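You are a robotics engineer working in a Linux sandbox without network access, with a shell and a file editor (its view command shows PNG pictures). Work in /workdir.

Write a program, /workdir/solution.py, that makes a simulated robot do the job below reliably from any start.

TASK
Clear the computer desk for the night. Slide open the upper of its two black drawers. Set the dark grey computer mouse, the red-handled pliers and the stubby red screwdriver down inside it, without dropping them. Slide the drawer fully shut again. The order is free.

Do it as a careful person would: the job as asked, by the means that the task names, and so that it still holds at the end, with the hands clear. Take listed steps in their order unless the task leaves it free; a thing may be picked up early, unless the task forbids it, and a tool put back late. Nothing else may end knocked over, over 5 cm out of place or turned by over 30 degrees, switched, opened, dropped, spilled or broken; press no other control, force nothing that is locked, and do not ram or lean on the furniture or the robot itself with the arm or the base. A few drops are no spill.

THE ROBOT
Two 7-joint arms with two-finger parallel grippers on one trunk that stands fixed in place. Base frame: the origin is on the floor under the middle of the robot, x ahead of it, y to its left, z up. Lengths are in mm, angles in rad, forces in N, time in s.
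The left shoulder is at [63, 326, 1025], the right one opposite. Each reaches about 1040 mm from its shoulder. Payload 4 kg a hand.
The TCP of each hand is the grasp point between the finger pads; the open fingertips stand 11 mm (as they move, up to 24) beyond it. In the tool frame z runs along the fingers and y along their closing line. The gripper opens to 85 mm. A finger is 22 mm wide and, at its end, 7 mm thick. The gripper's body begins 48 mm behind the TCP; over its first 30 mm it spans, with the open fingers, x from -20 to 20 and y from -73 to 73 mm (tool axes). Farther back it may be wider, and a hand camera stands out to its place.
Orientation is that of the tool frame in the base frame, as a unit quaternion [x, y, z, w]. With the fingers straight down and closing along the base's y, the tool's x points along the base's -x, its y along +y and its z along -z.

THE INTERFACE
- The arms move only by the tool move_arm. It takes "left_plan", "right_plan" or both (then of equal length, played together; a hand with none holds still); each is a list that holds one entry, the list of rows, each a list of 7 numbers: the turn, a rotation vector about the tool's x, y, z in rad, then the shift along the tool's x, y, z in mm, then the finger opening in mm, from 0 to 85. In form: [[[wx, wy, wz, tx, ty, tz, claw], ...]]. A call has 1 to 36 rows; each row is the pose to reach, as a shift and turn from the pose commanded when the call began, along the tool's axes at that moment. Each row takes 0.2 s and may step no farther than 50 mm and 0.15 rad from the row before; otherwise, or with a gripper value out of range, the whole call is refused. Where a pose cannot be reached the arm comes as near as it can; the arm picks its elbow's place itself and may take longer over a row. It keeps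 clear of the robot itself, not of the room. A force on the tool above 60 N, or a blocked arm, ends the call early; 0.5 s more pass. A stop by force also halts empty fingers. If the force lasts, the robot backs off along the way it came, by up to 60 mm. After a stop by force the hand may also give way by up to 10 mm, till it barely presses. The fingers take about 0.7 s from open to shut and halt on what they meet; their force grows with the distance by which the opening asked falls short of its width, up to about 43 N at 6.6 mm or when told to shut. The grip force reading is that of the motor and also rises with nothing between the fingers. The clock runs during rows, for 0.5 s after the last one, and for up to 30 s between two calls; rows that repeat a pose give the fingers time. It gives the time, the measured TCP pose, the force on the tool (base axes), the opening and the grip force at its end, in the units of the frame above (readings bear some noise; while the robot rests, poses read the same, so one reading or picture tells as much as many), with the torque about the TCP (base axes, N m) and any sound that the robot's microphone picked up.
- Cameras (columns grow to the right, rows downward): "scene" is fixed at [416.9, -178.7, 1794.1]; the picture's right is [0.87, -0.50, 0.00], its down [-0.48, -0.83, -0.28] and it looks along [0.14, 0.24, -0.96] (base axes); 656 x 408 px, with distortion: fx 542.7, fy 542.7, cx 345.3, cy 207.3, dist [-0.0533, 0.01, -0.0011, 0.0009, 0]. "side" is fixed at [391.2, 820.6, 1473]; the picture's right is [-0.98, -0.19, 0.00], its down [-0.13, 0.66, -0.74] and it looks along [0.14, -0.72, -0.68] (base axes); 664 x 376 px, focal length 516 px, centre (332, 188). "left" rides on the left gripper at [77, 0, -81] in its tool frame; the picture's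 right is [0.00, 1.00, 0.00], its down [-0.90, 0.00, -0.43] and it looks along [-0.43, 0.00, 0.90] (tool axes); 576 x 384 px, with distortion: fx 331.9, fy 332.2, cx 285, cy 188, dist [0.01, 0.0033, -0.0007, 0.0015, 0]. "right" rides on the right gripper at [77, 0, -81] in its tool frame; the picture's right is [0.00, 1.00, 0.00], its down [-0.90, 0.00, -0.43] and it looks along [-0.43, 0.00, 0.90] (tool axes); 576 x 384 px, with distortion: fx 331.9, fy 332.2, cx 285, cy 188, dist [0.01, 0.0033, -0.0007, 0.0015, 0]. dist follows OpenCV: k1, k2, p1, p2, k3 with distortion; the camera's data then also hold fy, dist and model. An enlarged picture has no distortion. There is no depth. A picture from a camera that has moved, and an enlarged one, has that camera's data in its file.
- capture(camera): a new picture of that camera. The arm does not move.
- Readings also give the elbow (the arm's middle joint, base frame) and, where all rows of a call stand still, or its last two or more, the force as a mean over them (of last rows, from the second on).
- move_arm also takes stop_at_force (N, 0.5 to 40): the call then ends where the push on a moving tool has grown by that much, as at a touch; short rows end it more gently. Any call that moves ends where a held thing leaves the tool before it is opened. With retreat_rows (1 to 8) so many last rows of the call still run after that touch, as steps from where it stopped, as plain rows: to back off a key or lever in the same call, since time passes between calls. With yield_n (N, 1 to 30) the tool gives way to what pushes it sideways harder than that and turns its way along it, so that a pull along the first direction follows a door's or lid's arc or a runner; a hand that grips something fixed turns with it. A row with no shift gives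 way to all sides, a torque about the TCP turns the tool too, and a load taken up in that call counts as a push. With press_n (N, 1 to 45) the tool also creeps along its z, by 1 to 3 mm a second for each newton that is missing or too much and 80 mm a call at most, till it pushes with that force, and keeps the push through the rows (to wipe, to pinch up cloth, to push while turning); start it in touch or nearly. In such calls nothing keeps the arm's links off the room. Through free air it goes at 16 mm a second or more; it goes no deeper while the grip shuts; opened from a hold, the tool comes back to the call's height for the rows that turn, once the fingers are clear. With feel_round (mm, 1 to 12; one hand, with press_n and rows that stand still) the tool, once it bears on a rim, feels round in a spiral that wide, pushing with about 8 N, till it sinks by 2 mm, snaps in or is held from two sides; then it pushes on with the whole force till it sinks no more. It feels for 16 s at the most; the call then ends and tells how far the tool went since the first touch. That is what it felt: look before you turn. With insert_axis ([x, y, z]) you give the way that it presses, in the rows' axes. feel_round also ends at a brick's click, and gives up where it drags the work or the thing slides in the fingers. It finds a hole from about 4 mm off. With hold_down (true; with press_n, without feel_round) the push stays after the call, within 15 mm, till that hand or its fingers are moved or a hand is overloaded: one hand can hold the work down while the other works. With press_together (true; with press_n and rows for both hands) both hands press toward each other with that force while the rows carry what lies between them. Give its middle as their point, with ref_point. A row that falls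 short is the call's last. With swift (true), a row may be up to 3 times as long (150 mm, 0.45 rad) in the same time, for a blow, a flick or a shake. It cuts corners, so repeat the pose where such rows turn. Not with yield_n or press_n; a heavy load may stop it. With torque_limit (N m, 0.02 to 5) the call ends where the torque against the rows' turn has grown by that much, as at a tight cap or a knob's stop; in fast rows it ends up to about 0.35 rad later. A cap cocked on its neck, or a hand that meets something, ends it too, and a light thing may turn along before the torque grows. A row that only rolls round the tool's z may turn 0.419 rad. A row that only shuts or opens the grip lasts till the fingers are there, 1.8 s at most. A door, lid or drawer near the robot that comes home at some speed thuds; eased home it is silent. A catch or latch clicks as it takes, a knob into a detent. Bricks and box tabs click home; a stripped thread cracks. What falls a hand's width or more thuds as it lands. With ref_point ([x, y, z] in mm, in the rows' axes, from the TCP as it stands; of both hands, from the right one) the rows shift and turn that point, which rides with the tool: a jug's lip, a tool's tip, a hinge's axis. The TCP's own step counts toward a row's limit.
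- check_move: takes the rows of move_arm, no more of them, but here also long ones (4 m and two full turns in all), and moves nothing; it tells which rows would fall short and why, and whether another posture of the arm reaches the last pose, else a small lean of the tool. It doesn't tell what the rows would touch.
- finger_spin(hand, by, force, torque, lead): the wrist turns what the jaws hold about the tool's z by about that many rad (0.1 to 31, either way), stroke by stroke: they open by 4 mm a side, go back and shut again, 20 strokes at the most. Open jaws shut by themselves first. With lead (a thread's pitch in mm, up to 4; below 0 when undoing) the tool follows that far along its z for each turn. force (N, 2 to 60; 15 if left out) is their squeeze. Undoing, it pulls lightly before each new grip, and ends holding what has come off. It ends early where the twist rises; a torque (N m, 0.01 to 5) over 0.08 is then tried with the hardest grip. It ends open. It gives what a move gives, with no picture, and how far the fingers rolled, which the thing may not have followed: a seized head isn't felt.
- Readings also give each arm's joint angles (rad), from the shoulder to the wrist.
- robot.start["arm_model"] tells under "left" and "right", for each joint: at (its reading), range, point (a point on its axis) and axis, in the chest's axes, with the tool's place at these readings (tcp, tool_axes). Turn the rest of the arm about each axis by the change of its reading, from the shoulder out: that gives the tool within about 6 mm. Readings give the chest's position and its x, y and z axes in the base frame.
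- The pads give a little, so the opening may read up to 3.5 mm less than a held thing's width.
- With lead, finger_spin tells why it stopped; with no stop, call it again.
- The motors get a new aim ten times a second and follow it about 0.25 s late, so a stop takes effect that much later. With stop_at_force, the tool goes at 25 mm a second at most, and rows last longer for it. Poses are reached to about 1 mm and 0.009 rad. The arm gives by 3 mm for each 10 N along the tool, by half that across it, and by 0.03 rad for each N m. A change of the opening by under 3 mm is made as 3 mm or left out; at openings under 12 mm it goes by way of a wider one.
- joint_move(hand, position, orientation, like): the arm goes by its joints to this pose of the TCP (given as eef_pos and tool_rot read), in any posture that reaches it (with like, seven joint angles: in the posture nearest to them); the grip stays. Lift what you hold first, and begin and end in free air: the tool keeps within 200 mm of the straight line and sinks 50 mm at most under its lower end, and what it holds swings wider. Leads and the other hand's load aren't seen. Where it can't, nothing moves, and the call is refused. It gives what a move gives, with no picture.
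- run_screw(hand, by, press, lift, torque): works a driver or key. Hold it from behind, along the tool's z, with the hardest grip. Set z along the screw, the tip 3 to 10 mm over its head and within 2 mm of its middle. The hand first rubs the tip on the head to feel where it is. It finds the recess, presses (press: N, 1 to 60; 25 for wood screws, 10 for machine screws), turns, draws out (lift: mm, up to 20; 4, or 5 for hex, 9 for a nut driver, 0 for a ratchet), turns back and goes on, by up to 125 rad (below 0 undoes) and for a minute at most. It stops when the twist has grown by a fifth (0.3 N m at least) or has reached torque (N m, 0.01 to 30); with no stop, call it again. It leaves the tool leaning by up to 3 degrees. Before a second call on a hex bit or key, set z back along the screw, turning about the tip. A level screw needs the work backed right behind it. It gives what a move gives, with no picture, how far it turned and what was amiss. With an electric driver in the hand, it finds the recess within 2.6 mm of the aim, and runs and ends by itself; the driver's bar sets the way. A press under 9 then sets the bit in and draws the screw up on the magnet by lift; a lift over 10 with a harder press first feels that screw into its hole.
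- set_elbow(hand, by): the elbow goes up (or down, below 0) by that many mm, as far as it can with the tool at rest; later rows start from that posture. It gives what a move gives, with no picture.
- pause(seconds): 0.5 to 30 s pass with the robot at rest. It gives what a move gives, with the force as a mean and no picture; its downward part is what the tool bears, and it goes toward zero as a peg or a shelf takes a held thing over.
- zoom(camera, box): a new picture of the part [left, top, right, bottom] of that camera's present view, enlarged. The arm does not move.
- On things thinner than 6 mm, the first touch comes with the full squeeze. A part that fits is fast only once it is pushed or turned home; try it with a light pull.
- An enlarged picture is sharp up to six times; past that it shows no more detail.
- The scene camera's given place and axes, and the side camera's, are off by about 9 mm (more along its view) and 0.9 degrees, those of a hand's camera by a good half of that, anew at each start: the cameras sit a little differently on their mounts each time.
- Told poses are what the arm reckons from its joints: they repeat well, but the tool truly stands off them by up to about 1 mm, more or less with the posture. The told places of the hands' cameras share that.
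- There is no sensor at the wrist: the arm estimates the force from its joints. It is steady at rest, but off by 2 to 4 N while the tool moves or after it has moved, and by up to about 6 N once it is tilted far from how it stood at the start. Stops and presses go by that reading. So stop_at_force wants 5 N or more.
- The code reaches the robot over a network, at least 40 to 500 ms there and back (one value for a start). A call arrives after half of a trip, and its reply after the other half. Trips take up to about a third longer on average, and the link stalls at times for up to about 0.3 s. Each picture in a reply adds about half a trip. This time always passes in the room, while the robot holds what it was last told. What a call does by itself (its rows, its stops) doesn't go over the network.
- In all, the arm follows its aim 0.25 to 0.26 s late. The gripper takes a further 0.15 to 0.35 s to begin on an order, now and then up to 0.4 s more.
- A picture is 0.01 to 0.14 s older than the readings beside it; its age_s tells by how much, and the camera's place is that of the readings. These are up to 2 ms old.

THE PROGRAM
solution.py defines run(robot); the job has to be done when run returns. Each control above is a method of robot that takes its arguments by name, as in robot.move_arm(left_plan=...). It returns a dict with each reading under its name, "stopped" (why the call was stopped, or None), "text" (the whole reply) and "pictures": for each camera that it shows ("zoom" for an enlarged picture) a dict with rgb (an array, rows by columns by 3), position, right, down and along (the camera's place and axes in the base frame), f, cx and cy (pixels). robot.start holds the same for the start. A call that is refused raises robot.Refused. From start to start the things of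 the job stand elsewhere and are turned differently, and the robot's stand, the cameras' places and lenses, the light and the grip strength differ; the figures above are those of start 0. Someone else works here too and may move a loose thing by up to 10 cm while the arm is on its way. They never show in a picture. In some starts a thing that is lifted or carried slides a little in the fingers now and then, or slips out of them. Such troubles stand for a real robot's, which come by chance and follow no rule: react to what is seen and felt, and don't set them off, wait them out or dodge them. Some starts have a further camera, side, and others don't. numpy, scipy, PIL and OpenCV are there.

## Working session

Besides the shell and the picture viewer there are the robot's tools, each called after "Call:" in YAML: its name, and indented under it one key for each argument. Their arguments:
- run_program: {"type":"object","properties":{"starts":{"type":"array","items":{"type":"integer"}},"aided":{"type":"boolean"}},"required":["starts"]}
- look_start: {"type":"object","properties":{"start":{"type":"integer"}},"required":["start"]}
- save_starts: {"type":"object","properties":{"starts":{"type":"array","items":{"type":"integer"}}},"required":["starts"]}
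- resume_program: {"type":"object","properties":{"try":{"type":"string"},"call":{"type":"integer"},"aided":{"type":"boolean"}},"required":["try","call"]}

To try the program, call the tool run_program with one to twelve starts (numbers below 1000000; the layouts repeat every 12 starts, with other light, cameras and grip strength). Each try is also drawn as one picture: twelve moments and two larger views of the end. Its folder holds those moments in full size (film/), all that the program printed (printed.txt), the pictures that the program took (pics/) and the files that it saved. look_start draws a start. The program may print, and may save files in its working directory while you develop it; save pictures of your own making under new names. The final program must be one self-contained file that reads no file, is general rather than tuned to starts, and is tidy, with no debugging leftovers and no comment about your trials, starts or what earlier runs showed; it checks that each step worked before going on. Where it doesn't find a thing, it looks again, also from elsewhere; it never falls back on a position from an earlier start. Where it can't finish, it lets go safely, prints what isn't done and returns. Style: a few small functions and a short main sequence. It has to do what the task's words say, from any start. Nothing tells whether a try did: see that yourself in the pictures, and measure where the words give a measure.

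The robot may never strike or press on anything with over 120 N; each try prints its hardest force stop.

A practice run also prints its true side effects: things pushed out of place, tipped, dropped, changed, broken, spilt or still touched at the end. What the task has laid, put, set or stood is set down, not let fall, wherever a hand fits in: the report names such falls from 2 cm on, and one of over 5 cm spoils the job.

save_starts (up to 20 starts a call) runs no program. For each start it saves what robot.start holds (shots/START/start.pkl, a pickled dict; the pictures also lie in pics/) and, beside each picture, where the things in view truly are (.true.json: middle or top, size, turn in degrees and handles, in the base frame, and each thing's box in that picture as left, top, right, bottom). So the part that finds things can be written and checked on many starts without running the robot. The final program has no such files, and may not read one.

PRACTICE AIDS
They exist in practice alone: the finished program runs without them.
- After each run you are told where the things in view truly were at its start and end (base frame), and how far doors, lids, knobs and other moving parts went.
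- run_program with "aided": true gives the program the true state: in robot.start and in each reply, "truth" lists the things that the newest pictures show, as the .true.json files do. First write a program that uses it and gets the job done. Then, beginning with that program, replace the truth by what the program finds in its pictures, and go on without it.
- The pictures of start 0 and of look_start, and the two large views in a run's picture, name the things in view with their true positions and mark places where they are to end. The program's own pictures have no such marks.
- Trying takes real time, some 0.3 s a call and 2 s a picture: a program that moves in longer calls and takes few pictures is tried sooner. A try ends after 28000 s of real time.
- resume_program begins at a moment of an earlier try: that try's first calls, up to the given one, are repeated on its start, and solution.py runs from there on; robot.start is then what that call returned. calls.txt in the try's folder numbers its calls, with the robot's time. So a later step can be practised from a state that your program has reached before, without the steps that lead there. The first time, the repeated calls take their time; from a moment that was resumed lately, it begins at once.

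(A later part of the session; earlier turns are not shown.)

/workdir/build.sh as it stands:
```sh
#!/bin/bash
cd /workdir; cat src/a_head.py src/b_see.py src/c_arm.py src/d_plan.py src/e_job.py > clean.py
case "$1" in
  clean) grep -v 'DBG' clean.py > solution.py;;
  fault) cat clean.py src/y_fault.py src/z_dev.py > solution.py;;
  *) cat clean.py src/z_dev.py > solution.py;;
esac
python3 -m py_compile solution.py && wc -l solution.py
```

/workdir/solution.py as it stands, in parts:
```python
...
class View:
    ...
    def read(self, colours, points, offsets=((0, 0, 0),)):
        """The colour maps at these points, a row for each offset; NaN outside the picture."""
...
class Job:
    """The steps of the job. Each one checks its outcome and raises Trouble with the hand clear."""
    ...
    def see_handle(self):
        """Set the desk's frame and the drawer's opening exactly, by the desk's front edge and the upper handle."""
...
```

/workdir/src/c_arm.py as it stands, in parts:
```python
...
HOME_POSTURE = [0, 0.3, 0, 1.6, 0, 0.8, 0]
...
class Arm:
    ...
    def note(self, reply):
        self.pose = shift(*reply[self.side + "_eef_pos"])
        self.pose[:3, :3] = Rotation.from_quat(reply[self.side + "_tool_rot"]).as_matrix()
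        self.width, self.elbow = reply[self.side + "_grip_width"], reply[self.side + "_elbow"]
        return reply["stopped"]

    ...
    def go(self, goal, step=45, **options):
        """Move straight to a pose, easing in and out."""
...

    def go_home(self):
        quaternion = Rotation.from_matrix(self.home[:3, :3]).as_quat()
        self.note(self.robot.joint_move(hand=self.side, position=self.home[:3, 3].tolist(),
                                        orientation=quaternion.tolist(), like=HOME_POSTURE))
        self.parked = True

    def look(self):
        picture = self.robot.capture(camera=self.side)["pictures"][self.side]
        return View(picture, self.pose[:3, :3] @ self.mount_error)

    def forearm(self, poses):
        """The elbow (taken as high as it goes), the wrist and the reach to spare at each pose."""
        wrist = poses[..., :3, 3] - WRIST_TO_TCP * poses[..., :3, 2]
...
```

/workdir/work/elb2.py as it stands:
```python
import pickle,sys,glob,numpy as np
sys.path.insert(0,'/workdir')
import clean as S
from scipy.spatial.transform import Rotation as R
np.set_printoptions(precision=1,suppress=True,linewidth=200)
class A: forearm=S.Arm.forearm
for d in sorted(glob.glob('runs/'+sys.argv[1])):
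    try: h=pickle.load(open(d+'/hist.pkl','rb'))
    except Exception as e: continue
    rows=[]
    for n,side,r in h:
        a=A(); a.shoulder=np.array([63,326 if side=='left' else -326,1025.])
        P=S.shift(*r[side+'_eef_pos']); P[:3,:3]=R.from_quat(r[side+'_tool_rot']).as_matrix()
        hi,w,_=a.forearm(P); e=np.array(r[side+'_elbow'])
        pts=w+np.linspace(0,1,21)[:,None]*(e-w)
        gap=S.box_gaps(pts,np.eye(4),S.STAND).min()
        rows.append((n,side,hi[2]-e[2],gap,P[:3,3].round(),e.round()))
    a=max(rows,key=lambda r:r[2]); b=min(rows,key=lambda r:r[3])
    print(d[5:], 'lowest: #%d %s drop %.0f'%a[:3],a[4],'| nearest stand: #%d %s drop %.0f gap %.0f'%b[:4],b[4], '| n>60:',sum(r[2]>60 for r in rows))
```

```bash
cd /workdir; sed -n '/#10 /,/#32 /p' runs/015_start321/log.txt | cut -c1-250; python3 work/elb2.py '015*'; grep -h -A1 -B3 pushed runs/015_start31[2-9]/log.txt | cut -c1-250 | head -60; sed -n 18,26p runs/015_start321/calls.txt | cut -c1-400
```

```text
  #10 move l t=34 p=[723, 95, 588] F=[-4.1, -3.1, 2.2] w=85.2 g=0.0 q=[0.1, 2.0, -0.7, 1.2, 0.1, -1.6, -0.9] e=[443, 280, 859]   
  #11 move l t=36 p=[724, 95, 588] F=[-4.0, -3.2, 2.0] w=38.8 g=0.0 q=[0.1, 2.0, -0.7, 1.2, 0.1, -1.6, -0.9] e=[444, 281, 859]   
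  #12 move l t=41 p=[777, 95, 586] F=[-4.8, -3.9, 1.7] w=38.8 g=0.1 q=[0.2, 2.0, -0.7, 1.1, 0.1, -1.4, -0.9] e=[444, 276, 861] {'stop': 7} stopped in row 21 (left hand): TOUCH 
DBG touch 4.0469492641095135
  #13 move l t=42 p=[774, 94, 587] F=[-4.4, -2.8, 1.6] w=38.8 g=0.1 q=[0.2, 2.0, -0.7, 1.1, 0.1, -1.5, -0.9] e=[444, 276, 861]   
  #14 move l t=44 p=[774, 94, 588] F=[-4.4, -3.0, 3.7] w=14.9 g=37.7 q=[0.2, 2.0, -0.7, 1.1, 0.1, -1.5, -0.9] e=[443, 274, 861]   
  #15 move l t=46 p=[661, 92, 588] F=[1.2, -6.4, 4.2] w=14.9 g=38.0 q=[0.2, 2.0, -0.7, 1.4, 0.1, -1.8, -0.9] e=[437, 272, 847] {'yiel': 10}  
DBG slid 113.94054068572642 14.9
  #16 move l t=49 p=[661, 92, 588] F=[-2.8, -3.3, 2.6] w=39.1 g=0.1 q=[0.2, 2.0, -0.7, 1.4, 0.1, -1.8, -0.9] e=[437, 272, 846]   
  #17 move l t=51 p=[614, 92, 590] F=[-4.1, -3.5, 1.8] w=39.1 g=0.0 q=[0.2, 2.0, -0.7, 1.5, 0.1, -1.9, -0.9] e=[432, 267, 837]   
  #18 move l t=53 p=[614, 92, 590] F=[-4.4, -3.5, 2.0] w=85.2 g=0.1 q=[0.2, 2.0, -0.7, 1.5, 0.1, -1.9, -0.9] e=[431, 267, 837]   
  #20 move l t=55 p=[615, 91, 800] F=[-2.7, -1.6, 1.2] w=85.2 g=0.1 q=[-0.0, 1.3, -0.9, 2.1, -0.6, -1.5, -0.3] e=[461, 341, 1151]   
  #21 move l t=61 p=[514, 521, 1025] F=[-0.8, -0.4, 0.2] w=85.2 g=0.2 q=[-1.3, 0.7, -1.5, 1.8, -2.2, -1.1, 2.3] e=[110, 576, 1363]   
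open_drawer: it found no way there; nothing moved
  #24 move l t=62 p=[512, 521, 1025] F=[-0.8, 0.0, 0.5] w=85.2 g=0.0 q=[-1.3, 0.7, -1.5, 1.8, -2.2, -1.1, 2.3] e=[108, 575, 1363]   
  #25 join l t=70 p=[511, 521, 1025] F=[-0.9, -1.5, 0.6] w=85.2 g=0.0 q=[-0.2, 0.2, 0.2, 1.8, -0.1, 0.8, 0.1] e=[139, 353, 1437]   
  #27 move l t=74 p=[593, 52, 1090] F=[-1.3, -1.2, 0.4] w=85.2 g=0.1 q=[0.7, 0.3, -0.0, 1.7, 1.0, 0.7, -1.4] e=[158, 247, 1426]   
  #28 capture {'camera': 'left'}
DBG handle [778.53  95.43   0.02] 0.7306184159948471 [663.31  92.57   0.03] 0.6422075629234314
DBG opening 115.25022817015982
  #30 move l t=79 p=[514, 521, 1024] F=[-0.9, -0.9, 1.7] w=85.2 g=0.1 q=[-0.2, 0.2, 0.2, 1.8, -0.1, 0.7, 0.1] e=[140, 355, 1437]   
  #31 join l t=80 p=[511, 521, 1024] F=[-0.6, -0.6, 1.7] w=85.2 g=0.1 q=[-0.2, 0.2, 0.2, 1.8, -0.1, 0.7, 0.1] e=[138, 354, 1438]   
  #33 move l t=86 p=[693, 94, 757] F=[-0.4, -0.1, 0.7] w=85.2 g=0.0 q=[0.3, 1.2, -0.3, 0.8, 0.3, 1.2, 1.1] e=[437, 232, 1183]   
  #34 move l t=88 p=[693, 94, 758] F=[-0.5, -0.2, 0.8] w=42.5 g=0.1 q=[0.3, 1.2, -0.3, 0.8, 0.3, 1.2, 1.1] e=[437, 232, 1183]   
  #35 move l t=92 p=[694, 93, 714] F=[-1.0, -1.2, 0.0] w=42.5 g=0.2 q=[0.3, 1.2, -0.3, 0.8, 0.3, 1.1, 1.1] e=[446, 230, 1160] {'stop': 8}  
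  #36 move l t=94 p=[695, 93, 714] F=[1.8, -1.1, -0.3] w=16.1 g=38.1 q=[0.3, 1.2, -0.3, 0.8, 0.3, 1.1, 1.1] e=[446, 230, 1160]   
  #37 move l t=98 p=[461, 89, 714] F=[4.0, 2.6, 0.9] w=16.1 g=38.1 q=[0.4, 0.9, -0.2, 1.8, 0.3, 0.5, 0.7] e=[357, 207, 1297] {'yiel': 10}  
DBG slid 348.4925559464349 16.1
  #38 move l t=101 p=[461, 89, 714] F=[-0.4, 0.5, 1.0] w=41.5 g=0.1 q=[0.4, 0.9, -0.2, 1.8, 0.3, 0.5, 0.7] e=[357, 208, 1297]   
  #39 move l t=102 p=[459, 87, 760] F=[-1.3, 0.1, 1.0] w=41.5 g=0.0 q=[0.4, 0.8, -0.2, 1.8, 0.3, 0.6, 0.7] e=[335, 222, 1324]   
  #40 move l t=104 p=[459, 87, 759] F=[-1.2, 0.1, 0.9] w=85.2 g=0.0 q=[0.4, 0.8, -0.2, 1.8, 0.3, 0.6, 0.7] e=[335, 222, 1324]   
  #42 move l t=110 p=[510, 521, 1024] F=[-1.2, -0.8, 1.4] w=85.2 g=0.1 q=[-0.2, 0.2, 0.2, 1.8, -0.1, 0.8, 0.1] e=[139, 354, 1437]   
  #43 join l t=111 p=[511, 521, 1025] F=[-0.8, -0.8, 1.2] w=85.2 g=0.1 q=[-0.2, 0.2, 0.2, 1.8, -0.1, 0.8, 0.1] e=[139, 354, 1437]   
  #45 move l t=116 p=[590, 50, 1088] F=[-2.0, -1.4, 0.4] w=85.2 g=0.0 q=[0.7, 0.3, -0.0, 1.7, 1.0, 0.7, -1.5] e=[158, 247, 1425]   
  #46 capture {'camera': 'left'}
DBG spot pliers 753 [920.52 100.79   0.01] 0.94
DBG spot screwdriver 753 [925.55 -65.86   4.64] 0.9
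DBG spot mouse 753 [870.13  20.87   0.04] 0.93
  #48 move l t=123 p=[511, 522, 1023] F=[-1.5, -0.6, 0.5] w=85.2 g=0.0 q=[-0.2, 0.2, 0.2, 1.8, -0.1, 0.8, 0.1] e=[140, 356, 1437]   
  #49 join l t=124 p=[511, 521, 1024] F=[-1.7, -0.3, 0.4] w=85.2 g=0.0 q=[-0.2, 0.2, 0.2, 1.8, -0.1, 0.8, 0.1] e=[139, 355, 1437]   
  #51 move l t=130 p=[836, 101, 881] F=[-1.9, -0.9, 0.4] w=85.2 g=0.0 q=[0.5, 1.0, 0.2, 1.1, 0.1, 0.5, -0.5] e=[370, 173, 1262]   
DBG plan pliers left 1.6406090033785161 21 -1.1102230246251565e-16 [ 0.63 -0.   -0.78] [[  0.53   0.33  -0.78]
 [366.38  91.74 498.48]]
  #52 capture {'camera': 'left'}
DBG spot pliers 753 [921.86 102.6    0.02] 0.99
DBG spot screwdriver 753 [927.41 -66.22   4.66] 0.93
DBG spot mouse 753 [870.91  20.51   0.04] 0.89
  #53 move l t=134 p=[881, 102, 828] F=[-1.5, -0.5, 0.2] w=85.2 g=0.0 q=[0.4, 1.1, 0.2, 0.9, 0.1, 0.5, -0.5] e=[409, 173, 1200]   
  #54 capture {'camera': 'left'}
DBG spot pliers 753 [923.52 102.8    0.02] 0.89
DBG spot screwdriver 753 [932.63 -62.29   4.75] 0.58
DBG spot mouse 753 [870.85  20.09   0.02] 0.91
  #55 move l t=138 p=[880, 102, 828] F=[-1.5, -0.5, 0.0] w=44.0 g=0.1 q=[0.4, 1.1, 0.2, 0.9, 0.1, 0.5, -0.5] e=[409, 173, 1200]   
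  #56 move l t=139 p=[884, 102, 824] F=[-0.4, -0.9, 0.5] w=44.0 g=0.1 q=[0.4, 1.2, 0.2, 0.8, 0.1, 0.5, -0.5] e=[413, 174, 1193]   
  #57 move l t=143 p=[920, 103, 782] F=[-1.3, -2.0, 1.0] w=44.0 g=0.0 q=[0.4, 1.3, 0.2, 0.6, 0.1, 0.6, -0.5] e=[441, 183, 1128] {'stop': 8}  
  #58 move l t=145 p=[920, 102, 782] F=[-1.4, -2.0, 1.0] w=22.3 g=37.8 q=[0.4, 1.3, 0.2, 0.6, 0.1, 0.6, -0.5] e=[441, 183, 1128]   
  #59 move l t=147 p=[916, 101, 844] F=[-1.8, -1.8, -1.6] w=22.0 g=37.6 q=[0.4, 1.2, 0.2, 0.6, 0.1, 0.7, -0.4] e=[430, 188, 1165]   
  #60 move l t=149 p=[798, 125, 843] F=[-0.9, -0.3, 0.0] w=22.0 g=38.1 q=[0.6, 1.0, 0.4, 1.3, 0.1, 0.4, -0.8] e=[348, 130, 1258]   
  #61 move l t=151 p=[587, 182, 844] F=[-0.2, -0.9, -0.7] w=22.0 g=37.8 q=[1.2, 0.9, 0.9, 1.9, 0.0, 0.3, -1.2] e=[195, 38, 1297]   
  #62 move l t=155 p=[758, 188, 558] F=[-0.8, -0.8, -0.1] w=22.0 g=37.9 q=[0.7, 1.6, 0.7, 1.1, -0.1, 0.3, -1.3] e=[374, 49, 1018]   
  #63 move l t=161 p=[788, 188, 501] F=[-1.1, -0.3, 2.0] w=22.0 g=37.7 q=[0.7, 1.7, 0.7, 0.8, -0.1, 0.4, -1.3] e=[388, 78, 948] {'stop': 6} stopped in row 25 (left hand): TOUCH 
DBG set down 2.7222612618665494 22.0
  #64 move l t=162 p=[788, 187, 501] F=[-1.0, -0.3, 4.0] w=22.0 g=37.8 q=[0.7, 1.7, 0.7, 0.8, -0.1, 0.4, -1.3] e=[388, 78, 948]   
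  #65 move l t=164 p=[788, 188, 500] F=[-1.6, -0.2, 1.7] w=44.3 g=0.1 q=[0.7, 1.7, 0.7, 0.8, -0.1, 0.4, -1.3] e=[388, 78, 947]   
  #66 move l t=166 p=[758, 187, 559] F=[-0.6, -0.2, 1.1] w=44.3 g=0.1 q=[0.8, 1.6, 0.7, 1.1, -0.1, 0.3, -1.3] e=[371, 47, 1017]   
  #67 capture {'camera': 'left'}
  #68 move l t=168 p=[758, 187, 559] F=[-0.4, -0.3, 1.2] w=44.3 g=0.0 q=[0.8, 1.6, 0.7, 1.1, -0.1, 0.3, -1.3] e=[371, 47, 1017]   
  #69 move l t=172 p=[587, 183, 844] F=[-0.6, -1.0, 1.0] w=44.3 g=0.1 q=[1.2, 0.9, 0.9, 1.9, -0.0, 0.3, -1.2] e=[194, 36, 1294]   
  #70 move l t=174 p=[588, 184, 843] F=[-0.7, -0.9, 1.2] w=85.2 g=0.0 q=[1.2, 0.9, 0.9, 1.9, -0.0, 0.3, -1.1] e=[196, 38, 1295]   
  #71 capture {'camera': 'left'}
DBG spot pliers 753 [766.39 192.5    5.91] 0.15
DBG spot screwdriver 753 [805.47 159.2    1.72] 0.2
DBG spot mouse 753 [777.32 238.57   4.81] 0.23
DBG spot pliers 475 [788.85 189.99   0.59] 0.85
  #73 move l t=180 p=[512, 520, 1026] F=[-1.1, -0.7, 1.2] w=85.2 g=0.1 q=[0.0, 0.2, 0.5, 1.8, -0.2, 0.8, 0.2] e=[147, 336, 1437]   
  #74 join l t=182 p=[511, 521, 1025] F=[-0.9, -0.7, 1.7] w=85.2 g=0.1 q=[-0.2, 0.2, 0.2, 1.8, -0.1, 0.8, 0.1] e=[140, 352, 1437]   
  #76 move l t=188 p=[790, 18, 889] F=[-1.0, -0.3, -0.5] w=85.2 g=0.2 q=[0.6, 1.0, 0.2, 0.9, 0.2, 0.7, -0.6] e=[354, 137, 1256]   
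DBG plan mouse left 1.2683255783558218 54 -1.1102230246251565e-16 [ 0.54 -0.   -0.84] [[  0.54  -0.08  -0.84]
 [340.81 -64.71 497.68]]
  #77 capture {'camera': 'left'}
DBG spot screwdriver 753 [927.05 -65.5    4.63] 0.97
DBG spot mouse 753 [869.68  21.58   6.28] 0.97
  #78 move l t=191 p=[828, 22, 831] F=[-3.1, -0.6, 0.7] w=85.2 g=0.0 q=[0.5, 1.1, 0.2, 0.8, 0.1, 0.7, -0.6] e=[389, 139, 1204]   
  #79 capture {'camera': 'left'}
DBG spot screwdriver 753 [927.83 -64.72   4.65] 0.97
DBG spot mouse 753 [870.76  21.64   6.28] 0.98
  #80 move l t=194 p=[828, 22, 831] F=[-2.5, -0.7, 1.0] w=77.2 g=0.1 q=[0.5, 1.1, 0.2, 0.8, 0.1, 0.7, -0.6] e=[389, 139, 1204]   
  #81 move l t=195 p=[831, 21, 828] F=[-2.1, -0.9, 0.5] w=77.2 g=0.1 q=[0.5, 1.1, 0.2, 0.8, 0.1, 0.7, -0.6] e=[393, 139, 1197]   
  #82 move l t=200 p=[862, 22, 780] F=[-0.7, -0.7, 0.5] w=77.2 g=0.1 q=[0.5, 1.3, 0.2, 0.6, 0.1, 0.7, -0.6] e=[419, 141, 1136] {'stop': 8}  
  #83 move l t=202 p=[862, 22, 780] F=[-0.9, -0.5, 0.8] w=53.6 g=37.8 q=[0.5, 1.3, 0.2, 0.6, 0.1, 0.7, -0.6] e=[419, 142, 1138]   
  #84 move l t=203 p=[861, 20, 842] F=[-1.6, -0.2, -0.4] w=53.6 g=37.8 q=[0.5, 1.2, 0.2, 0.5, 0.1, 0.9, -0.6] e=[412, 144, 1161]   
  #85 move l t=205 p=[801, 23, 843] F=[-2.1, -0.8, 0.1] w=53.6 g=37.3 q=[0.6, 1.0, 0.2, 1.0, 0.2, 0.6, -0.6] e=[371, 138, 1234]   
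  #86 move l t=208 p=[566, 26, 842] F=[-0.1, -0.5, -0.4] w=53.6 g=37.4 q=[1.0, 0.7, 0.5, 1.9, 0.2, 0.1, -0.8] e=[209, 103, 1346]   
  #87 move l t=212 p=[736, 27, 558] F=[-1.4, -1.6, 0.4] w=53.6 g=37.4 q=[0.6, 1.4, 0.3, 1.2, 0.2, 0.0, -0.7] e=[398, 85, 1078]   
  #88 move l t=216 p=[762, 30, 510] F=[-1.4, -0.5, 1.7] w=53.6 g=37.8 q=[0.6, 1.6, 0.3, 1.0, 0.2, 0.1, -0.7] e=[411, 98, 1021] {'stop': 6} stopped in row 21 (left hand): TOUCH 
DBG set down 12.716648528447365 53.6
  #89 move l t=218 p=[761, 30, 510] F=[-0.1, -0.7, 3.0] w=53.6 g=37.8 q=[0.6, 1.6, 0.3, 1.0, 0.2, 0.1, -0.7] e=[411, 97, 1021]   
  #90 move l t=220 p=[761, 30, 509] F=[-1.2, -0.5, 0.8] w=77.2 g=0.0 q=[0.6, 1.6, 0.3, 1.0, 0.2, 0.1, -0.7] e=[411, 97, 1020]   
  #91 move l t=222 p=[736, 29, 558] F=[-0.9, -0.7, 0.4] w=77.2 g=0.0 q=[0.7, 1.4, 0.3, 1.2, 0.2, 0.0, -0.7] e=[395, 81, 1078]   
  #92 capture {'camera': 'left'}
  #93 move l t=223 p=[736, 29, 558] F=[-0.7, -0.8, 0.5] w=77.2 g=0.0 q=[0.7, 1.4, 0.3, 1.2, 0.2, 0.0, -0.7] e=[395, 81, 1077]   
  #94 move l t=227 p=[566, 26, 843] F=[-0.7, -1.3, 0.4] w=77.2 g=0.1 q=[1.0, 0.7, 0.5, 1.9, 0.1, 0.2, -0.7] e=[208, 102, 1346]   
  #95 move l t=229 p=[566, 26, 843] F=[-0.6, -1.3, 0.5] w=85.2 g=0.0 q=[1.0, 0.7, 0.5, 1.9, 0.1, 0.2, -0.7] e=[211, 106, 1347]   
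  #96 capture {'camera': 'left'}
DBG spot screwdriver 753 [765.11 179.36  -0.03] 0.08
DBG spot mouse 753 [768.82 195.14   0.13] 0.08
DBG spot mouse 475 [767.09  30.06   6.17] 0.76
  #98 move l t=235 p=[513, 521, 1026] F=[-1.1, -1.0, 1.1] w=85.2 g=0.1 q=[-0.1, 0.2, 0.4, 1.8, -0.1, 0.8, 0.1] e=[144, 344, 1437]   
  #99 join l t=237 p=[511, 521, 1025] F=[-0.9, -1.0, 0.9] w=85.2 g=0.1 q=[-0.2, 0.2, 0.2, 1.8, -0.1, 0.8, 0.1] e=[139, 352, 1438]   
  #101 move r t=242 p=[856, -126, 856] F=[-1.2, -0.3, 1.1] w=85.2 g=0.1 q=[-0.3, 1.2, -0.8, 1.1, -0.2, 0.4, 1.3] e=[439, -444, 1169]   
DBG plan screwdriver right 7.514197980191244 35 -0.6 [-0.65  0.48 -0.59] [[   0.65    0.48   -0.59]
 [ 437.63 -114.73  779.45]]
  #102 capture {'camera': 'right'}
DBG spot screwdriver 753 [928.7  -66.58   4.65] 0.94
  #103 move r t=244 p=[894, -84, 814] F=[0.2, 0.6, 0.5] w=85.2 g=0.0 q=[-0.1, 1.4, -0.7, 0.8, -0.2, 0.5, 1.3] e=[466, -393, 1116]   
  #104 capture {'camera': 'right'}
DBG spot screwdriver 753 [928.97 -67.     4.66] 0.97
  #105 move r t=246 p=[893, -84, 815] F=[-0.2, -0.9, 0.6] w=85.2 g=0.1 q=[-0.1, 1.4, -0.7, 0.8, -0.2, 0.5, 1.3] e=[466, -393, 1117]   
  #106 move r t=247 p=[896, -82, 811] F=[-0.2, -0.1, 1.7] w=85.2 g=0.0 q=[-0.1, 1.4, -0.7, 0.8, -0.2, 0.5, 1.3] e=[468, -389, 1110]   
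  #107 move r t=252 p=[925, -47, 780] F=[-1.3, -0.2, 1.0] w=85.2 g=0.0 q=[0.0, 1.5, -0.7, 0.5, -0.2, 0.6, 1.2] e=[480, -336, 1054] {'stop': 8}  
  #108 move r t=254 p=[925, -47, 782] F=[-1.1, 0.6, 3.3] w=43.1 g=38.0 q=[0.0, 1.5, -0.7, 0.5, -0.2, 0.6, 1.2] e=[480, -334, 1052]   
  #109 move r t=255 p=[923, -45, 802] F=[-0.2, -0.3, 0.2] w=43.1 g=37.6 q=[-0.0, 1.5, -0.7, 0.5, -0.2, 0.6, 1.2] e=[478, -337, 1073]   
  #110 move r t=257 p=[871, -17, 806] F=[-0.1, 0.1, -1.1] w=43.1 g=37.1 q=[0.0, 1.2, -0.5, 1.1, -0.4, 0.1, 1.0] e=[458, -321, 1161]   
  #111 move r t=260 p=[872, -17, 782] F=[-0.7, 1.1, 0.8] w=43.1 g=37.4 q=[0.0, 1.3, -0.6, 1.0, -0.4, 0.0, 1.0] e=[464, -325, 1141] {'stop': 6} stopped in row 11 (right hand): TOUCH 
DBG set down 3.052763534942983 43.1
  #112 move r t=261 p=[872, -17, 782] F=[-0.7, 0.9, 0.9] w=43.1 g=37.3 q=[0.0, 1.3, -0.6, 1.0, -0.4, 0.0, 1.0] e=[464, -325, 1141]   
  #113 move r t=263 p=[872, -17, 782] F=[-0.7, 0.9, 0.9] w=85.2 g=0.0 q=[0.0, 1.3, -0.6, 1.0, -0.4, 0.0, 1.0] e=[464, -325, 1141]   
  #114 move r t=265 p=[870, -17, 849] F=[-0.7, 0.1, 2.1] w=85.2 g=0.1 q=[0.1, 1.2, -0.5, 1.1, -0.4, 0.1, 1.0] e=[444, -314, 1195]   
  #115 capture {'camera': 'right'}
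  #116 move r t=267 p=[870, -18, 849] F=[-0.8, 0.1, 2.1] w=85.2 g=0.1 q=[0.1, 1.2, -0.5, 1.1, -0.4, 0.1, 1.0] e=[445, -314, 1195]   
  #117 move r t=268 p=[870, -18, 849] F=[-1.0, 0.1, 2.1] w=85.2 g=0.1 q=[0.1, 1.2, -0.5, 1.1, -0.4, 0.1, 1.0] e=[445, -314, 1195]   
  #118 capture {'camera': 'right'}
DBG spot screwdriver 753 [867.08 -36.54   4.29] 0.85
  #120 move r t=275 p=[510, -520, 1024] F=[-0.5, -0.1, -0.2] w=85.2 g=0.0 q=[0.1, 0.2, 0.6, 1.8, -0.2, 0.7, 0.2] e=[148, -328, 1436]   
  #121 join r t=277 p=[512, -521, 1025] F=[-1.0, -0.2, 0.4] w=85.2 g=0.2 q=[-0.2, 0.2, 0.2, 1.8, -0.1, 0.8, 0.1] e=[141, -353, 1437]   
  #123 move r t=282 p=[827, -105, 868] F=[0.0, 0.1, 0.6] w=85.2 g=0.0 q=[-0.2, 1.2, -0.6, 0.9, -0.3, 0.7, 1.3] e=[439, -408, 1191]   
DBG plan screwdriver right 1.2649223287142615 35 -0.10000000000000009 [-0.74  0.07 -0.67] [[  0.08   0.74  -0.67]
 [171.81  71.26 496.36]]
  #124 capture {'camera': 'right'}
DBG spot screwdriver 753 [866.51 -34.99   4.28] 0.94
  #125 move r t=284 p=[850, -57, 819] F=[-1.7, 0.1, 1.8] w=85.2 g=0.1 q=[-0.1, 1.3, -0.6, 0.8, -0.3, 0.7, 1.2] e=[463, -364, 1142]   
  #126 capture {'camera': 'right'}
DBG spot screwdriver 753 [867.44 -35.55   4.29] 0.97
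  #127 move r t=287 p=[850, -57, 820] F=[-0.9, -0.4, 0.7] w=62.3 g=0.0 q=[-0.1, 1.3, -0.6, 0.8, -0.3, 0.7, 1.2] e=[463, -365, 1143]   
  #128 move r t=288 p=[853, -55, 816] F=[-0.5, -1.0, 0.6] w=62.3 g=0.1 q=[-0.1, 1.3, -0.6, 0.7, -0.3, 0.7, 1.2] e=[466, -361, 1133]   
  #129 move r t=293 p=[874, -19, 780] F=[-0.4, 0.3, 0.5] w=62.3 g=0.1 q=[0.0, 1.4, -0.6, 0.5, -0.2, 0.7, 1.2] e=[477, -320, 1083] {'stop': 8}  
  #130 move r t=295 p=[874, -20, 780] F=[-0.3, 0.2, 2.3] w=36.3 g=37.7 q=[0.0, 1.4, -0.6, 0.5, -0.2, 0.7, 1.2] e=[477, -320, 1082]   
  #131 move r t=296 p=[873, -20, 841] F=[0.5, 0.5, 1.1] w=36.3 g=37.8 q=[0.0, 1.4, -0.5, 0.5, -0.2, 0.8, 1.1] e=[470, -317, 1120]   
  #132 move r t=298 p=[800, 35, 842] F=[-0.5, -1.2, -0.1] w=36.3 g=37.5 q=[0.0, 1.2, -0.6, 0.8, -0.2, 0.7, 1.2] e=[458, -324, 1162]   
  #133 move r t=301 p=[600, 161, 842] F=[0.7, -0.6, -0.1] w=36.3 g=38.0 q=[0.1, 1.1, -0.7, 1.3, -0.3, 0.4, 1.4] e=[435, -294, 1212]   
  #134 move r t=305 p=[599, 162, 556] F=[0.6, -1.8, 1.3] w=36.3 g=37.6 q=[0.1, 1.7, -0.8, 1.0, -0.1, 0.3, 1.6] e=[474, -285, 962]   
  #135 move r t=309 p=[600, 162, 510] F=[-0.6, -0.7, 2.4] w=36.3 g=37.9 q=[0.2, 1.8, -0.8, 0.9, -0.1, 0.3, 1.7] e=[464, -273, 923] {'stop': 6} stopped in row 18 (right hand): TOUCH 
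DBG set down 13.435408187367898 36.3
  #136 move r t=310 p=[600, 162, 510] F=[-0.5, -0.3, 2.0] w=36.3 g=37.5 q=[0.2, 1.8, -0.8, 0.9, -0.1, 0.3, 1.7] e=[464, -273, 923]   
  #137 move r t=313 p=[600, 162, 510] F=[-0.5, -0.8, 1.4] w=62.3 g=0.1 q=[0.2, 1.8, -0.8, 0.9, -0.1, 0.3, 1.7] e=[464, -274, 923]   
  #138 move r t=314 p=[600, 162, 557] F=[-0.9, -0.8, 0.7] w=62.3 g=0.1 q=[0.1, 1.7, -0.8, 1.0, -0.1, 0.3, 1.7] e=[474, -283, 966]   
  #139 capture {'camera': 'right'}
  #140 move r t=316 p=[600, 162, 556] F=[0.7, -0.4, 0.3] w=62.3 g=0.0 q=[0.1, 1.7, -0.8, 1.0, -0.1, 0.3, 1.7] e=[474, -283, 965]   
  #141 move r t=319 p=[600, 163, 842] F=[-1.0, -0.6, 1.2] w=62.3 g=0.2 q=[0.1, 1.1, -0.7, 1.3, -0.3, 0.4, 1.4] e=[434, -289, 1214]   
  #142 move r t=321 p=[601, 163, 842] F=[-0.1, -0.3, 1.4] w=85.2 g=0.2 q=[0.1, 1.1, -0.7, 1.3, -0.3, 0.5, 1.4] e=[432, -285, 1216]   
  #143 capture {'camera': 'right'}
DBG spot screwdriver 753 [819.11 336.24   4.42] 0.21
DBG spot screwdriver 475 [603.36 140.95   4.74] 0.85
  #145 move r t=329 p=[515, -523, 1021] F=[-0.7, -0.5, -0.5] w=85.2 g=0.0 q=[-0.3, 0.2, 0.2, 1.8, -0.1, 0.8, 0.1] e=[143, -360, 1436]   
  #146 join r t=330 p=[511, -521, 1025] F=[-0.4, -0.8, 0.0] w=85.2 g=0.0 q=[-0.2, 0.2, 0.2, 1.8, -0.1, 0.8, 0.1] e=[139, -353, 1437]   
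  #148 move l t=335 p=[461, 87, 759] F=[0.0, -0.5, 0.7] w=85.2 g=0.1 q=[0.4, 0.8, -0.2, 1.8, 0.3, 0.6, 0.7] e=[337, 223, 1323]   
  #149 move l t=338 p=[461, 87, 759] F=[0.1, -0.4, 0.7] w=41.5 g=0.2 q=[0.4, 0.8, -0.2, 1.8, 0.3, 0.6, 0.7] e=[337, 224, 1324]   
  #150 move l t=341 p=[461, 87, 714] F=[0.6, -0.6, 1.4] w=41.5 g=0.1 q=[0.4, 0.9, -0.2, 1.8, 0.3, 0.5, 0.7] e=[358, 207, 1295] {'stop': 8}  
  #151 move l t=344 p=[461, 87, 714] F=[-0.6, -0.7, 1.2] w=16.1 g=38.0 q=[0.4, 0.9, -0.2, 1.8, 0.3, 0.5, 0.7] e=[358, 208, 1295]   
  #152 move l t=348 p=[692, 92, 714] F=[-4.5, -3.0, 2.4] w=16.1 g=37.8 q=[0.3, 1.3, -0.3, 0.8, 0.3, 1.1, 1.1] e=[447, 231, 1158] {'yiel': 10}  
DBG slid 117.20201612452 16.1
  #153 move l t=350 p=[693, 92, 714] F=[-0.1, -0.6, 0.6] w=41.5 g=0.1 q=[0.3, 1.3, -0.3, 0.8, 0.3, 1.1, 1.1] e=[447, 231, 1158]   
  #154 move l t=352 p=[695, 95, 758] F=[0.1, -1.2, -0.1] w=41.5 g=0.1 q=[0.3, 1.2, -0.3, 0.8, 0.3, 1.2, 1.1] e=[438, 234, 1182]   
  #155 move l t=354 p=[695, 95, 758] F=[-0.1, -1.3, 0.0] w=85.2 g=0.0 q=[0.3, 1.2, -0.3, 0.8, 0.3, 1.2, 1.1] e=[438, 234, 1182]   
  #157 move l t=359 p=[512, 522, 1024] F=[-0.8, -1.2, 0.1] w=85.2 g=0.1 q=[-0.3, 0.2, 0.2, 1.8, -0.1, 0.8, 0.1] e=[139, 359, 1437]   
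  #158 join l t=360 p=[511, 521, 1025] F=[-0.4, -1.1, 0.4] w=85.2 g=0.1 q=[-0.2, 0.2, 0.2, 1.8, -0.1, 0.8, 0.1] e=[140, 353, 1437]   
  #160 move l t=366 p=[620, 93, 666] F=[-2.5, -2.6, 0.6] w=85.2 g=0.2 q=[1.0, 1.3, 0.4, 1.9, -0.7, -0.9, -0.4] e=[297, -5, 1116]   
  #161 move l t=368 p=[620, 93, 666] F=[-2.4, -2.6, 0.9] w=0.0 g=31.0 q=[1.0, 1.3, 0.4, 1.9, -0.7, -0.9, -0.4] e=[298, -5, 1117]   
  #162 move l t=372 p=[657, 94, 645] F=[-3.6, -1.7, 0.6] w=0.0 g=30.5 q=[0.9, 1.4, 0.4, 1.8, -0.7, -0.8, -0.4] e=[318, 5, 1095] {'stop': 8}  
  #163 move l t=374 p=[752, 94, 645] F=[-6.9, -2.9, 1.9] w=0.0 g=30.6 q=[0.8, 1.4, 0.4, 1.5, -0.6, -0.6, -0.3] e=[359, 39, 1083]   
  #164 move l t=378 p=[775, 96, 646] F=[-6.1, -0.5, 3.9] w=0.0 g=30.8 q=[0.8, 1.4, 0.4, 1.5, -0.6, -0.6, -0.2] e=[367, 47, 1078] {'stop': 30} stopped in row 13 (left hand): TOUCH ['heard: click']
DBG pushed -1.1139388194452011
  #165 move l t=379 p=[775, 96, 646] F=[-5.7, -0.7, 3.6] w=0.0 g=30.7 q=[0.8, 1.4, 0.4, 1.5, -0.6, -0.6, -0.2] e=[367, 47, 1078]   
  #166 move l t=380 p=[737, 94, 668] F=[-2.4, -2.3, 0.9] w=0.0 g=30.5 q=[0.8, 1.4, 0.4, 1.6, -0.6, -0.7, -0.3] e=[350, 37, 1109]   
  #167 move l t=383 p=[737, 94, 668] F=[-2.5, -2.7, 0.9] w=84.9 g=0.0 q=[0.8, 1.4, 0.4, 1.6, -0.6, -0.7, -0.3] e=[350, 37, 1108]   
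  #169 move l t=388 p=[511, 523, 1023] F=[-1.2, -1.3, 0.3] w=84.9 g=0.1 q=[-0.3, 0.2, 0.2, 1.8, -0.1, 0.7, 0.1] e=[139, 357, 1437]   
  #170 join l t=389 p=[511, 521, 1025] F=[-1.0, -1.2, -0.4] w=84.9 g=0.2 q=[-0.2, 0.2, 0.2, 1.8, -0.1, 0.8, 0.1] e=[138, 355, 1438]   
  #172 move l t=394 p=[591, 50, 1089] F=[-1.9, -0.7, 1.1] w=84.9 g=0.2 q=[0.7, 0.3, -0.1, 1.7, 1.0, 0.7, -1.5] e=[159, 249, 1426]   
  #173 capture {'camera': 'left'}
DBG handle [777.39  94.21   0.02] 0.8470974374324718 [776.89  94.92   0.02] 0.8204442262649536
DBG opening 0.4859961866121763
  #175 move l t=399 p=[512, 522, 1026] F=[-0.7, -1.6, 0.7] w=84.9 g=0.1 q=[-0.2, 0.2, 0.2, 1.8, -0.1, 0.8, 0.1] e=[138, 355, 1438]   
  #176 join l t=400 p=[511, 521, 1025] F=[-1.0, -1.3, 0.5] w=84.9 g=0.1 q=[-0.2, 0.2, 0.2, 1.8, -0.1, 0.8, 0.1] e=[139, 356, 1437]   
Done.
cpu 19
015_start312 lowest: #131 left drop 130 [568.  87. 668.] | nearest stand: #18 left drop 27 gap 115 [565.  87. 591.] | n>60: 2
015_start313 lowest: #20 left drop 93 [615.  38. 800.] | nearest stand: #17 left drop 66 gap 157 [614.  38. 590.] | n>60: 6
015_start314 lowest: #20 left drop 96 [617.  40. 801.] | nearest stand: #17 left drop 68 gap 160 [617.  41. 592.] | n>60: 4
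015_start315 lowest: #102 right drop 96 [ 847. -136.  777.] | nearest stand: #18 left drop 52 gap 157 [616.  -7. 593.] | n>60: 27
015_start316 lowest: #20 left drop 125 [616.  95. 800.] | nearest stand: #17 left drop 85 gap 159 [615.  96. 591.] | n>60: 10
015_start317 lowest: #131 left drop 158 [570.  37. 668.] | nearest stand: #18 left drop 15 gap 109 [565.  38. 591.] | n>60: 2
015_start318 lowest: #131 left drop 155 [568.  46. 668.] | nearest stand: #19 left drop 16 gap 109 [564.  46. 591.] | n>60: 2
015_start319 lowest: #142 left drop 172 [578. 449. 646.] | nearest stand: #17 left drop 10 gap 75 [414. 384. 591.] | n>60: 11
015_start320 lowest: #20 left drop 92 [616.  39. 800.] | nearest stand: #18 left drop 66 gap 159 [615.  38. 591.] | n>60: 4
015_start321 lowest: #20 left drop 120 [615.  91. 800.] | nearest stand: #17 left drop 83 gap 159 [614.  92. 590.] | n>60: 15
015_start322 lowest: #153 left drop 151 [571.  47. 669.] | nearest stand: #18 left drop 17 gap 111 [566.  46. 593.] | n>60: 12
015_start323 lowest: #103 left drop 103 [570. -60. 556.] | nearest stand: #17 left drop 68 gap 159 [615.  45. 591.] | n>60: 13
  #134 move l t=333 p=[607, 88, 645] F=[-1.3, 0.7, 3.1] w=0.0 g=34.5 q=[0.9, 1.4, 0.2, 1.9, -0.7, -1.0, -0.3] e=[315, 5, 1104] {'stop': 8}  
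  #135 move l t=335 p=[704, 91, 645] F=[-5.0, -0.4, 2.7] w=0.0 g=34.5 q=[0.8, 1.4, 0.3, 1.7, -0.6, -0.8, -0.2] e=[354, 38, 1100]   
  #136 move l t=339 p=[724, 92, 647] F=[-5.0, 2.1, 5.7] w=0.0 g=34.2 q=[0.8, 1.4, 0.3, 1.6, -0.7, -0.7, -0.2] e=[361, 45, 1098] {'stop': 30} stopped in row 14 (left hand): TOUCH ['heard: click']
DBG pushed 1.4274943993854232
  #137 move l t=340 p=[724, 92, 647] F=[-5.4, 1.4, 5.7] w=0.0 g=34.5 q=[0.8, 1.4, 0.3, 1.6, -0.6, -0.7, -0.2] e=[362, 46, 1098]   
--
  #131 move l t=330 p=[656, 37, 645] F=[0.2, -0.5, 2.3] w=0.0 g=36.0 q=[1.1, 1.5, 0.6, 1.7, -0.7, -0.6, -0.5] e=[244, -46, 1068] {'stop': 8}  
  #132 move l t=333 p=[753, 40, 645] F=[-6.1, -0.4, 4.1] w=0.0 g=33.8 q=[1.0, 1.5, 0.6, 1.4, -0.7, -0.4, -0.4] e=[299, -16, 1048]   
  #133 move l t=336 p=[776, 42, 646] F=[-4.2, 0.4, 4.4] w=0.0 g=35.3 q=[0.9, 1.5, 0.7, 1.4, -0.7, -0.4, -0.4] e=[311, -7, 1043] {'stop': 30} stopped in row 13 (left hand): TOUCH ['heard: click']
DBG pushed 0.5314790243229576
  #134 move l t=338 p=[775, 42, 646] F=[-0.1, -0.4, 2.9] w=0.0 g=35.2 q=[0.9, 1.5, 0.7, 1.4, -0.7, -0.4, -0.4] e=[311, -7, 1042]   
--
  #131 move l t=298 p=[662, 42, 646] F=[1.4, -0.3, 0.0] w=0.0 g=20.2 q=[1.1, 1.5, 0.6, 1.7, -0.7, -0.6, -0.4] e=[254, -41, 1070] {'stop': 8}  
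  #132 move l t=300 p=[756, 44, 646] F=[-2.1, -3.5, 0.0] w=0.0 g=15.5 q=[1.0, 1.5, 0.6, 1.4, -0.7, -0.4, -0.4] e=[307, -9, 1053]   
  #133 move l t=303 p=[775, 44, 645] F=[-2.6, 0.1, 1.6] w=0.0 g=15.7 q=[0.9, 1.5, 0.6, 1.4, -0.7, -0.4, -0.3] e=[317, -3, 1046] {'stop': 30} stopped in row 13 (left hand): TOUCH ['heard: click']
DBG pushed 1.0474182687263227
  #134 move l t=305 p=[775, 44, 645] F=[-2.0, -0.8, 0.7] w=0.0 g=15.3 q=[0.9, 1.5, 0.6, 1.4, -0.7, -0.4, -0.3] e=[317, -2, 1046]   
--
  #153 move l t=366 p=[661, -6, 646] F=[-1.5, -0.9, -1.6] w=0.0 g=21.1 q=[1.3, 1.6, 0.8, 1.6, -0.8, -0.3, -0.6] e=[187, -71, 1028] {'stop': 8}  
  #154 move l t=368 p=[756, -4, 645] F=[-3.4, -3.7, -0.7] w=0.0 g=21.3 q=[1.1, 1.6, 0.9, 1.3, -0.8, -0.2, -0.5] e=[253, -44, 1006]   
  #155 move l t=371 p=[776, -3, 645] F=[-2.4, -2.8, -0.9] w=0.0 g=21.4 q=[1.1, 1.6, 0.9, 1.2, -0.8, -0.2, -0.5] e=[265, -37, 998] {'stop': 30} stopped in row 13 (left hand): TOUCH ['heard: click']
DBG pushed 0.6262398141370588
  #156 move l t=372 p=[776, -4, 645] F=[-2.8, -2.3, -1.3] w=0.0 g=20.8 q=[1.1, 1.6, 0.9, 1.2, -0.9, -0.1, -0.5] e=[265, -37, 998]   
--
  #131 move l t=300 p=[659, 95, 646] F=[-1.6, -1.5, 4.0] w=0.0 g=35.9 q=[0.8, 1.4, 0.3, 1.8, -0.6, -0.9, -0.3] e=[338, 23, 1101] {'stop': 8}  
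  #132 move l t=302 p=[754, 97, 646] F=[-8.9, -1.4, 6.1] w=0.0 g=35.8 q=[0.7, 1.4, 0.4, 1.5, -0.6, -0.7, -0.2] e=[373, 57, 1092]   
  #133 move l t=305 p=[775, 96, 645] F=[-2.9, -2.0, 4.7] w=0.0 g=35.3 q=[0.7, 1.4, 0.4, 1.5, -0.6, -0.6, -0.2] e=[378, 61, 1084] {'stop': 30} stopped in row 12 (left hand): TOUCH ['heard: click']
DBG pushed 0.7440499273129636
  #134 move l t=307 p=[775, 96, 645] F=[-3.6, -0.7, 4.4] w=0.0 g=35.3 q=[0.7, 1.4, 0.4, 1.5, -0.6, -0.6, -0.2] e=[379, 62, 1084]   
--
  #134 move l t=317 p=[607, 39, 645] F=[0.1, 0.5, 4.5] w=0.0 g=25.4 q=[1.0, 1.4, 0.2, 1.8, -0.8, -0.9, -0.2] e=[303, -4, 1108] {'stop': 8}  
  #135 move l t=320 p=[704, 40, 646] F=[-5.6, 0.4, 4.6] w=0.0 g=25.4 q=[0.8, 1.4, 0.3, 1.6, -0.8, -0.7, -0.0] e=[343, 29, 1102]   
  #136 move l t=323 p=[725, 44, 646] F=[-3.5, 0.9, 4.1] w=0.0 g=26.3 q=[0.8, 1.4, 0.3, 1.5, -0.8, -0.7, -0.0] e=[351, 35, 1097] {'stop': 30} stopped in row 12 (left hand): TOUCH ['heard: click']
DBG pushed 1.300682386958672
  #137 move l t=324 p=[725, 44, 646] F=[-2.7, 0.6, 3.3] w=0.0 g=25.5 q=[0.8, 1.4, 0.3, 1.5, -0.8, -0.7, -0.0] e=[351, 35, 1097]   
--
  #134 move l t=312 p=[607, 49, 645] F=[0.4, 2.0, -0.6] w=0.0 g=35.3 q=[0.9, 1.4, 0.2, 1.8, -0.8, -0.9, -0.2] e=[305, -1, 1109] {'stop': 8}  
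  #135 move l t=314 p=[705, 50, 645] F=[-3.4, 4.0, -0.2] w=0.0 g=35.4 q=[0.8, 1.4, 0.3, 1.6, -0.8, -0.7, -0.1] e=[345, 30, 1101]   
  #136 move l t=318 p=[725, 51, 648] F=[-2.0, 2.5, 1.6] w=0.0 g=35.2 q=[0.8, 1.4, 0.3, 1.5, -0.8, -0.7, -0.0] e=[352, 35, 1096] {'stop': 30} stopped in row 13 (left hand): TOUCH ['heard: click']
DBG pushed 0.9460013541247382
  #137 move l t=319 p=[725, 51, 648] F=[-3.2, 2.7, 2.1] w=0.0 g=35.1 q=[0.8, 1.4, 0.3, 1.5, -0.8, -0.7, -0.0] e=[351, 35, 1096]   
--
  #139 move l t=322 p=[497, 365, 646] F=[-2.3, -1.5, 0.9] w=0.0 g=26.6 q=[1.3, 1.7, 0.8, 2.0, 0.6, 0.1, -2.7] e=[193, -66, 978] {'stop': 8}  
  #140 move l t=325 p=[564, 434, 646] F=[-6.0, -2.8, 1.8] w=0.0 g=26.2 q=[1.1, 1.7, 1.0, 1.9, 0.7, -0.1, -2.6] e=[269, -27, 946]   
  #141 move l t=328 p=[578, 449, 646] F=[-5.2, -1.2, 3.0] w=0.0 g=26.7 q=[1.0, 1.8, 1.0, 1.9, 0.6, -0.1, -2.6] e=[285, -16, 942] {'stop': 30} stopped in row 13 (left hand): TOUCH ['heard: click']
DBG pushed 0.29833797794216305
  #142 move l t=330 p=[578, 449, 646] F=[-4.1, -0.6, 1.9] w=0.0 g=26.4 q=[1.0, 1.8, 1.0, 1.9, 0.6, -0.1, -2.6] e=[285, -16, 941]   
18 52.7 s move_arm
19 52.9 s check_move
20 55.3 s move_arm
21 60.7 s move_arm
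22 61.1 s check_move
23 62.1 s move_arm
24 69.8 s joint_move
25 70.0 s check_move
26 74.4 s move_arm
```

```bash
cd /workdir; python3 - <<'E'
def sub(f,a,b):
    s=open(f).read(); assert s.count(a)==1,(f,a,s.count(a)); open(f,'w').write(s.replace(a,b))
sub('src/c_arm.py','''    def go_home(self):
        quaternion = Rotation.from_matrix(self.home[:3, :3]).as_quat()
        self.note(self.robot.joint_move(hand=self.side, position=self.home[:3, 3].tolist(),
                                        orientation=quaternion.tolist(), like=HOME_POSTURE))
        self.parked = True
''','''    def go_home(self):
        """Go home through free air, by the joints if the robot finds a way to the home posture."""
        position, orientation = self.home[:3, 3].tolist(), Rotation.from_matrix(self.home[:3, :3]).as_quat().tolist()
        for _ in range(4):
            try:
                self.note(self.robot.joint_move(hand=self.side, position=position, orientation=orientation,
                                                like=HOME_POSTURE))
                break
            except self.robot.Refused:
                self.go(self.home)
        self.parked = True
''')
E
cat src/y_fault.py; ./build.sh; cat >> solution.py <<'E'

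_ov = Job.overviews
Job.overviews = lambda self: itertools.islice(_ov(self), 2, None)
Job.open_drawer = lambda self: self.see_handle()
Job.fill_drawer = lambda self: None
E
```

```text
# ---- fault injection (development only)
_carry, _fill = Job.carry, Job.fill_drawer
_FAULTS = {}
def _faulty_carry(self, grasp, way, way_out):
    arm, kind = grasp.arm, _FAULTS.get(grasp.name)
    if kind in ('slip_low', 'slip_mid', 'slip_over') and len(way) > 3:
        del _FAULTS[grasp.name]
        go, at = arm.go, way[{'slip_low': 0, 'slip_mid': 1, 'slip_over': 3}[kind]]
        def faulty(pose, *a, **k):
            if pose is not at: return go(pose, *a, **k)
            del arm.go
            go(between(arm.pose, pose, [0.7 if kind == 'slip_low' else 0.3])[0]); arm.grip(85); arm.claw = 0
            raise Trouble('FAULT ' + kind + ' ' + grasp.name)
        arm.go = faulty
    return _carry(self, grasp, way, way_out)
def _faulty_fill(self):
    rng = np.random.default_rng(int(self.robot.start['pictures']['scene']['rgb'].sum())); room = self.room
    kinds = rng.permutation(['mover', 'mover', 'slip_low', 'slip_mid', 'slip_over'])
    plan = dict(zip(THINGS, kinds)); print('FAULTS', {k: str(v) for k, v in plan.items()}); stale = dict(room.things)
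    for name in THINGS:
        if plan[name] != 'mover': continue
        def options():
            for grasp in grasps(room, self.arms, name)[:6]:
                for _ in range(150):
                    a, d = rng.uniform(0, 6.283), rng.uniform(60, 100)
                    P = shift(d * np.cos(a), d * np.sin(a)) @ room.things[name] @ turn(2, rng.uniform(-.5, .5))
                    B = moved_balls(P, BODIES[name]); L = moved_balls(np.linalg.inv(room.desk), B); rest = P @ grasp.level
                    if (L[:, 0] - L[:, 3]).min() > 8 and (L[:, 1] - L[:, 3]).min() > -200 and (room.thing_gaps(B[:, :3], name) - B[:, 3]).min() > 6 \
                            and (box_gaps(B[:, :3], room.desk, FURNITURE[3:]) - B[:, 3]).min() > 4 and room.margin(grasp.arm, rest[None], hand_balls(grasp.claw), without=name)[0] > 2:
                        pose = room.things[name] @ grasp.hold; way = [shift(z=55) @ pose, shift(z=55) @ rest, rest]
                        yield grasp.arm, [pose @ shift(z=-130), pose] + way, grasp, way, [shift(z=70) @ rest]
        try:
            arm, _, grasp, way, way_out = self.begin(options(), 'fake a mover')
            self.pick(grasp); _carry(self, grasp, way, way_out); self.find(name, *self.release(grasp, way_out))
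            print('FAULT moved', name, (np.linalg.inv(room.desk) @ room.things[name])[:2, 3].round())
        except Trouble as t: print('FAULT failed', t)
    self.park(); room.things = stale; _FAULTS.update(plan)
    _fill(self)
Job.carry, Job.fill_drawer = _faulty_carry, _faulty_fill
917 solution.py
```

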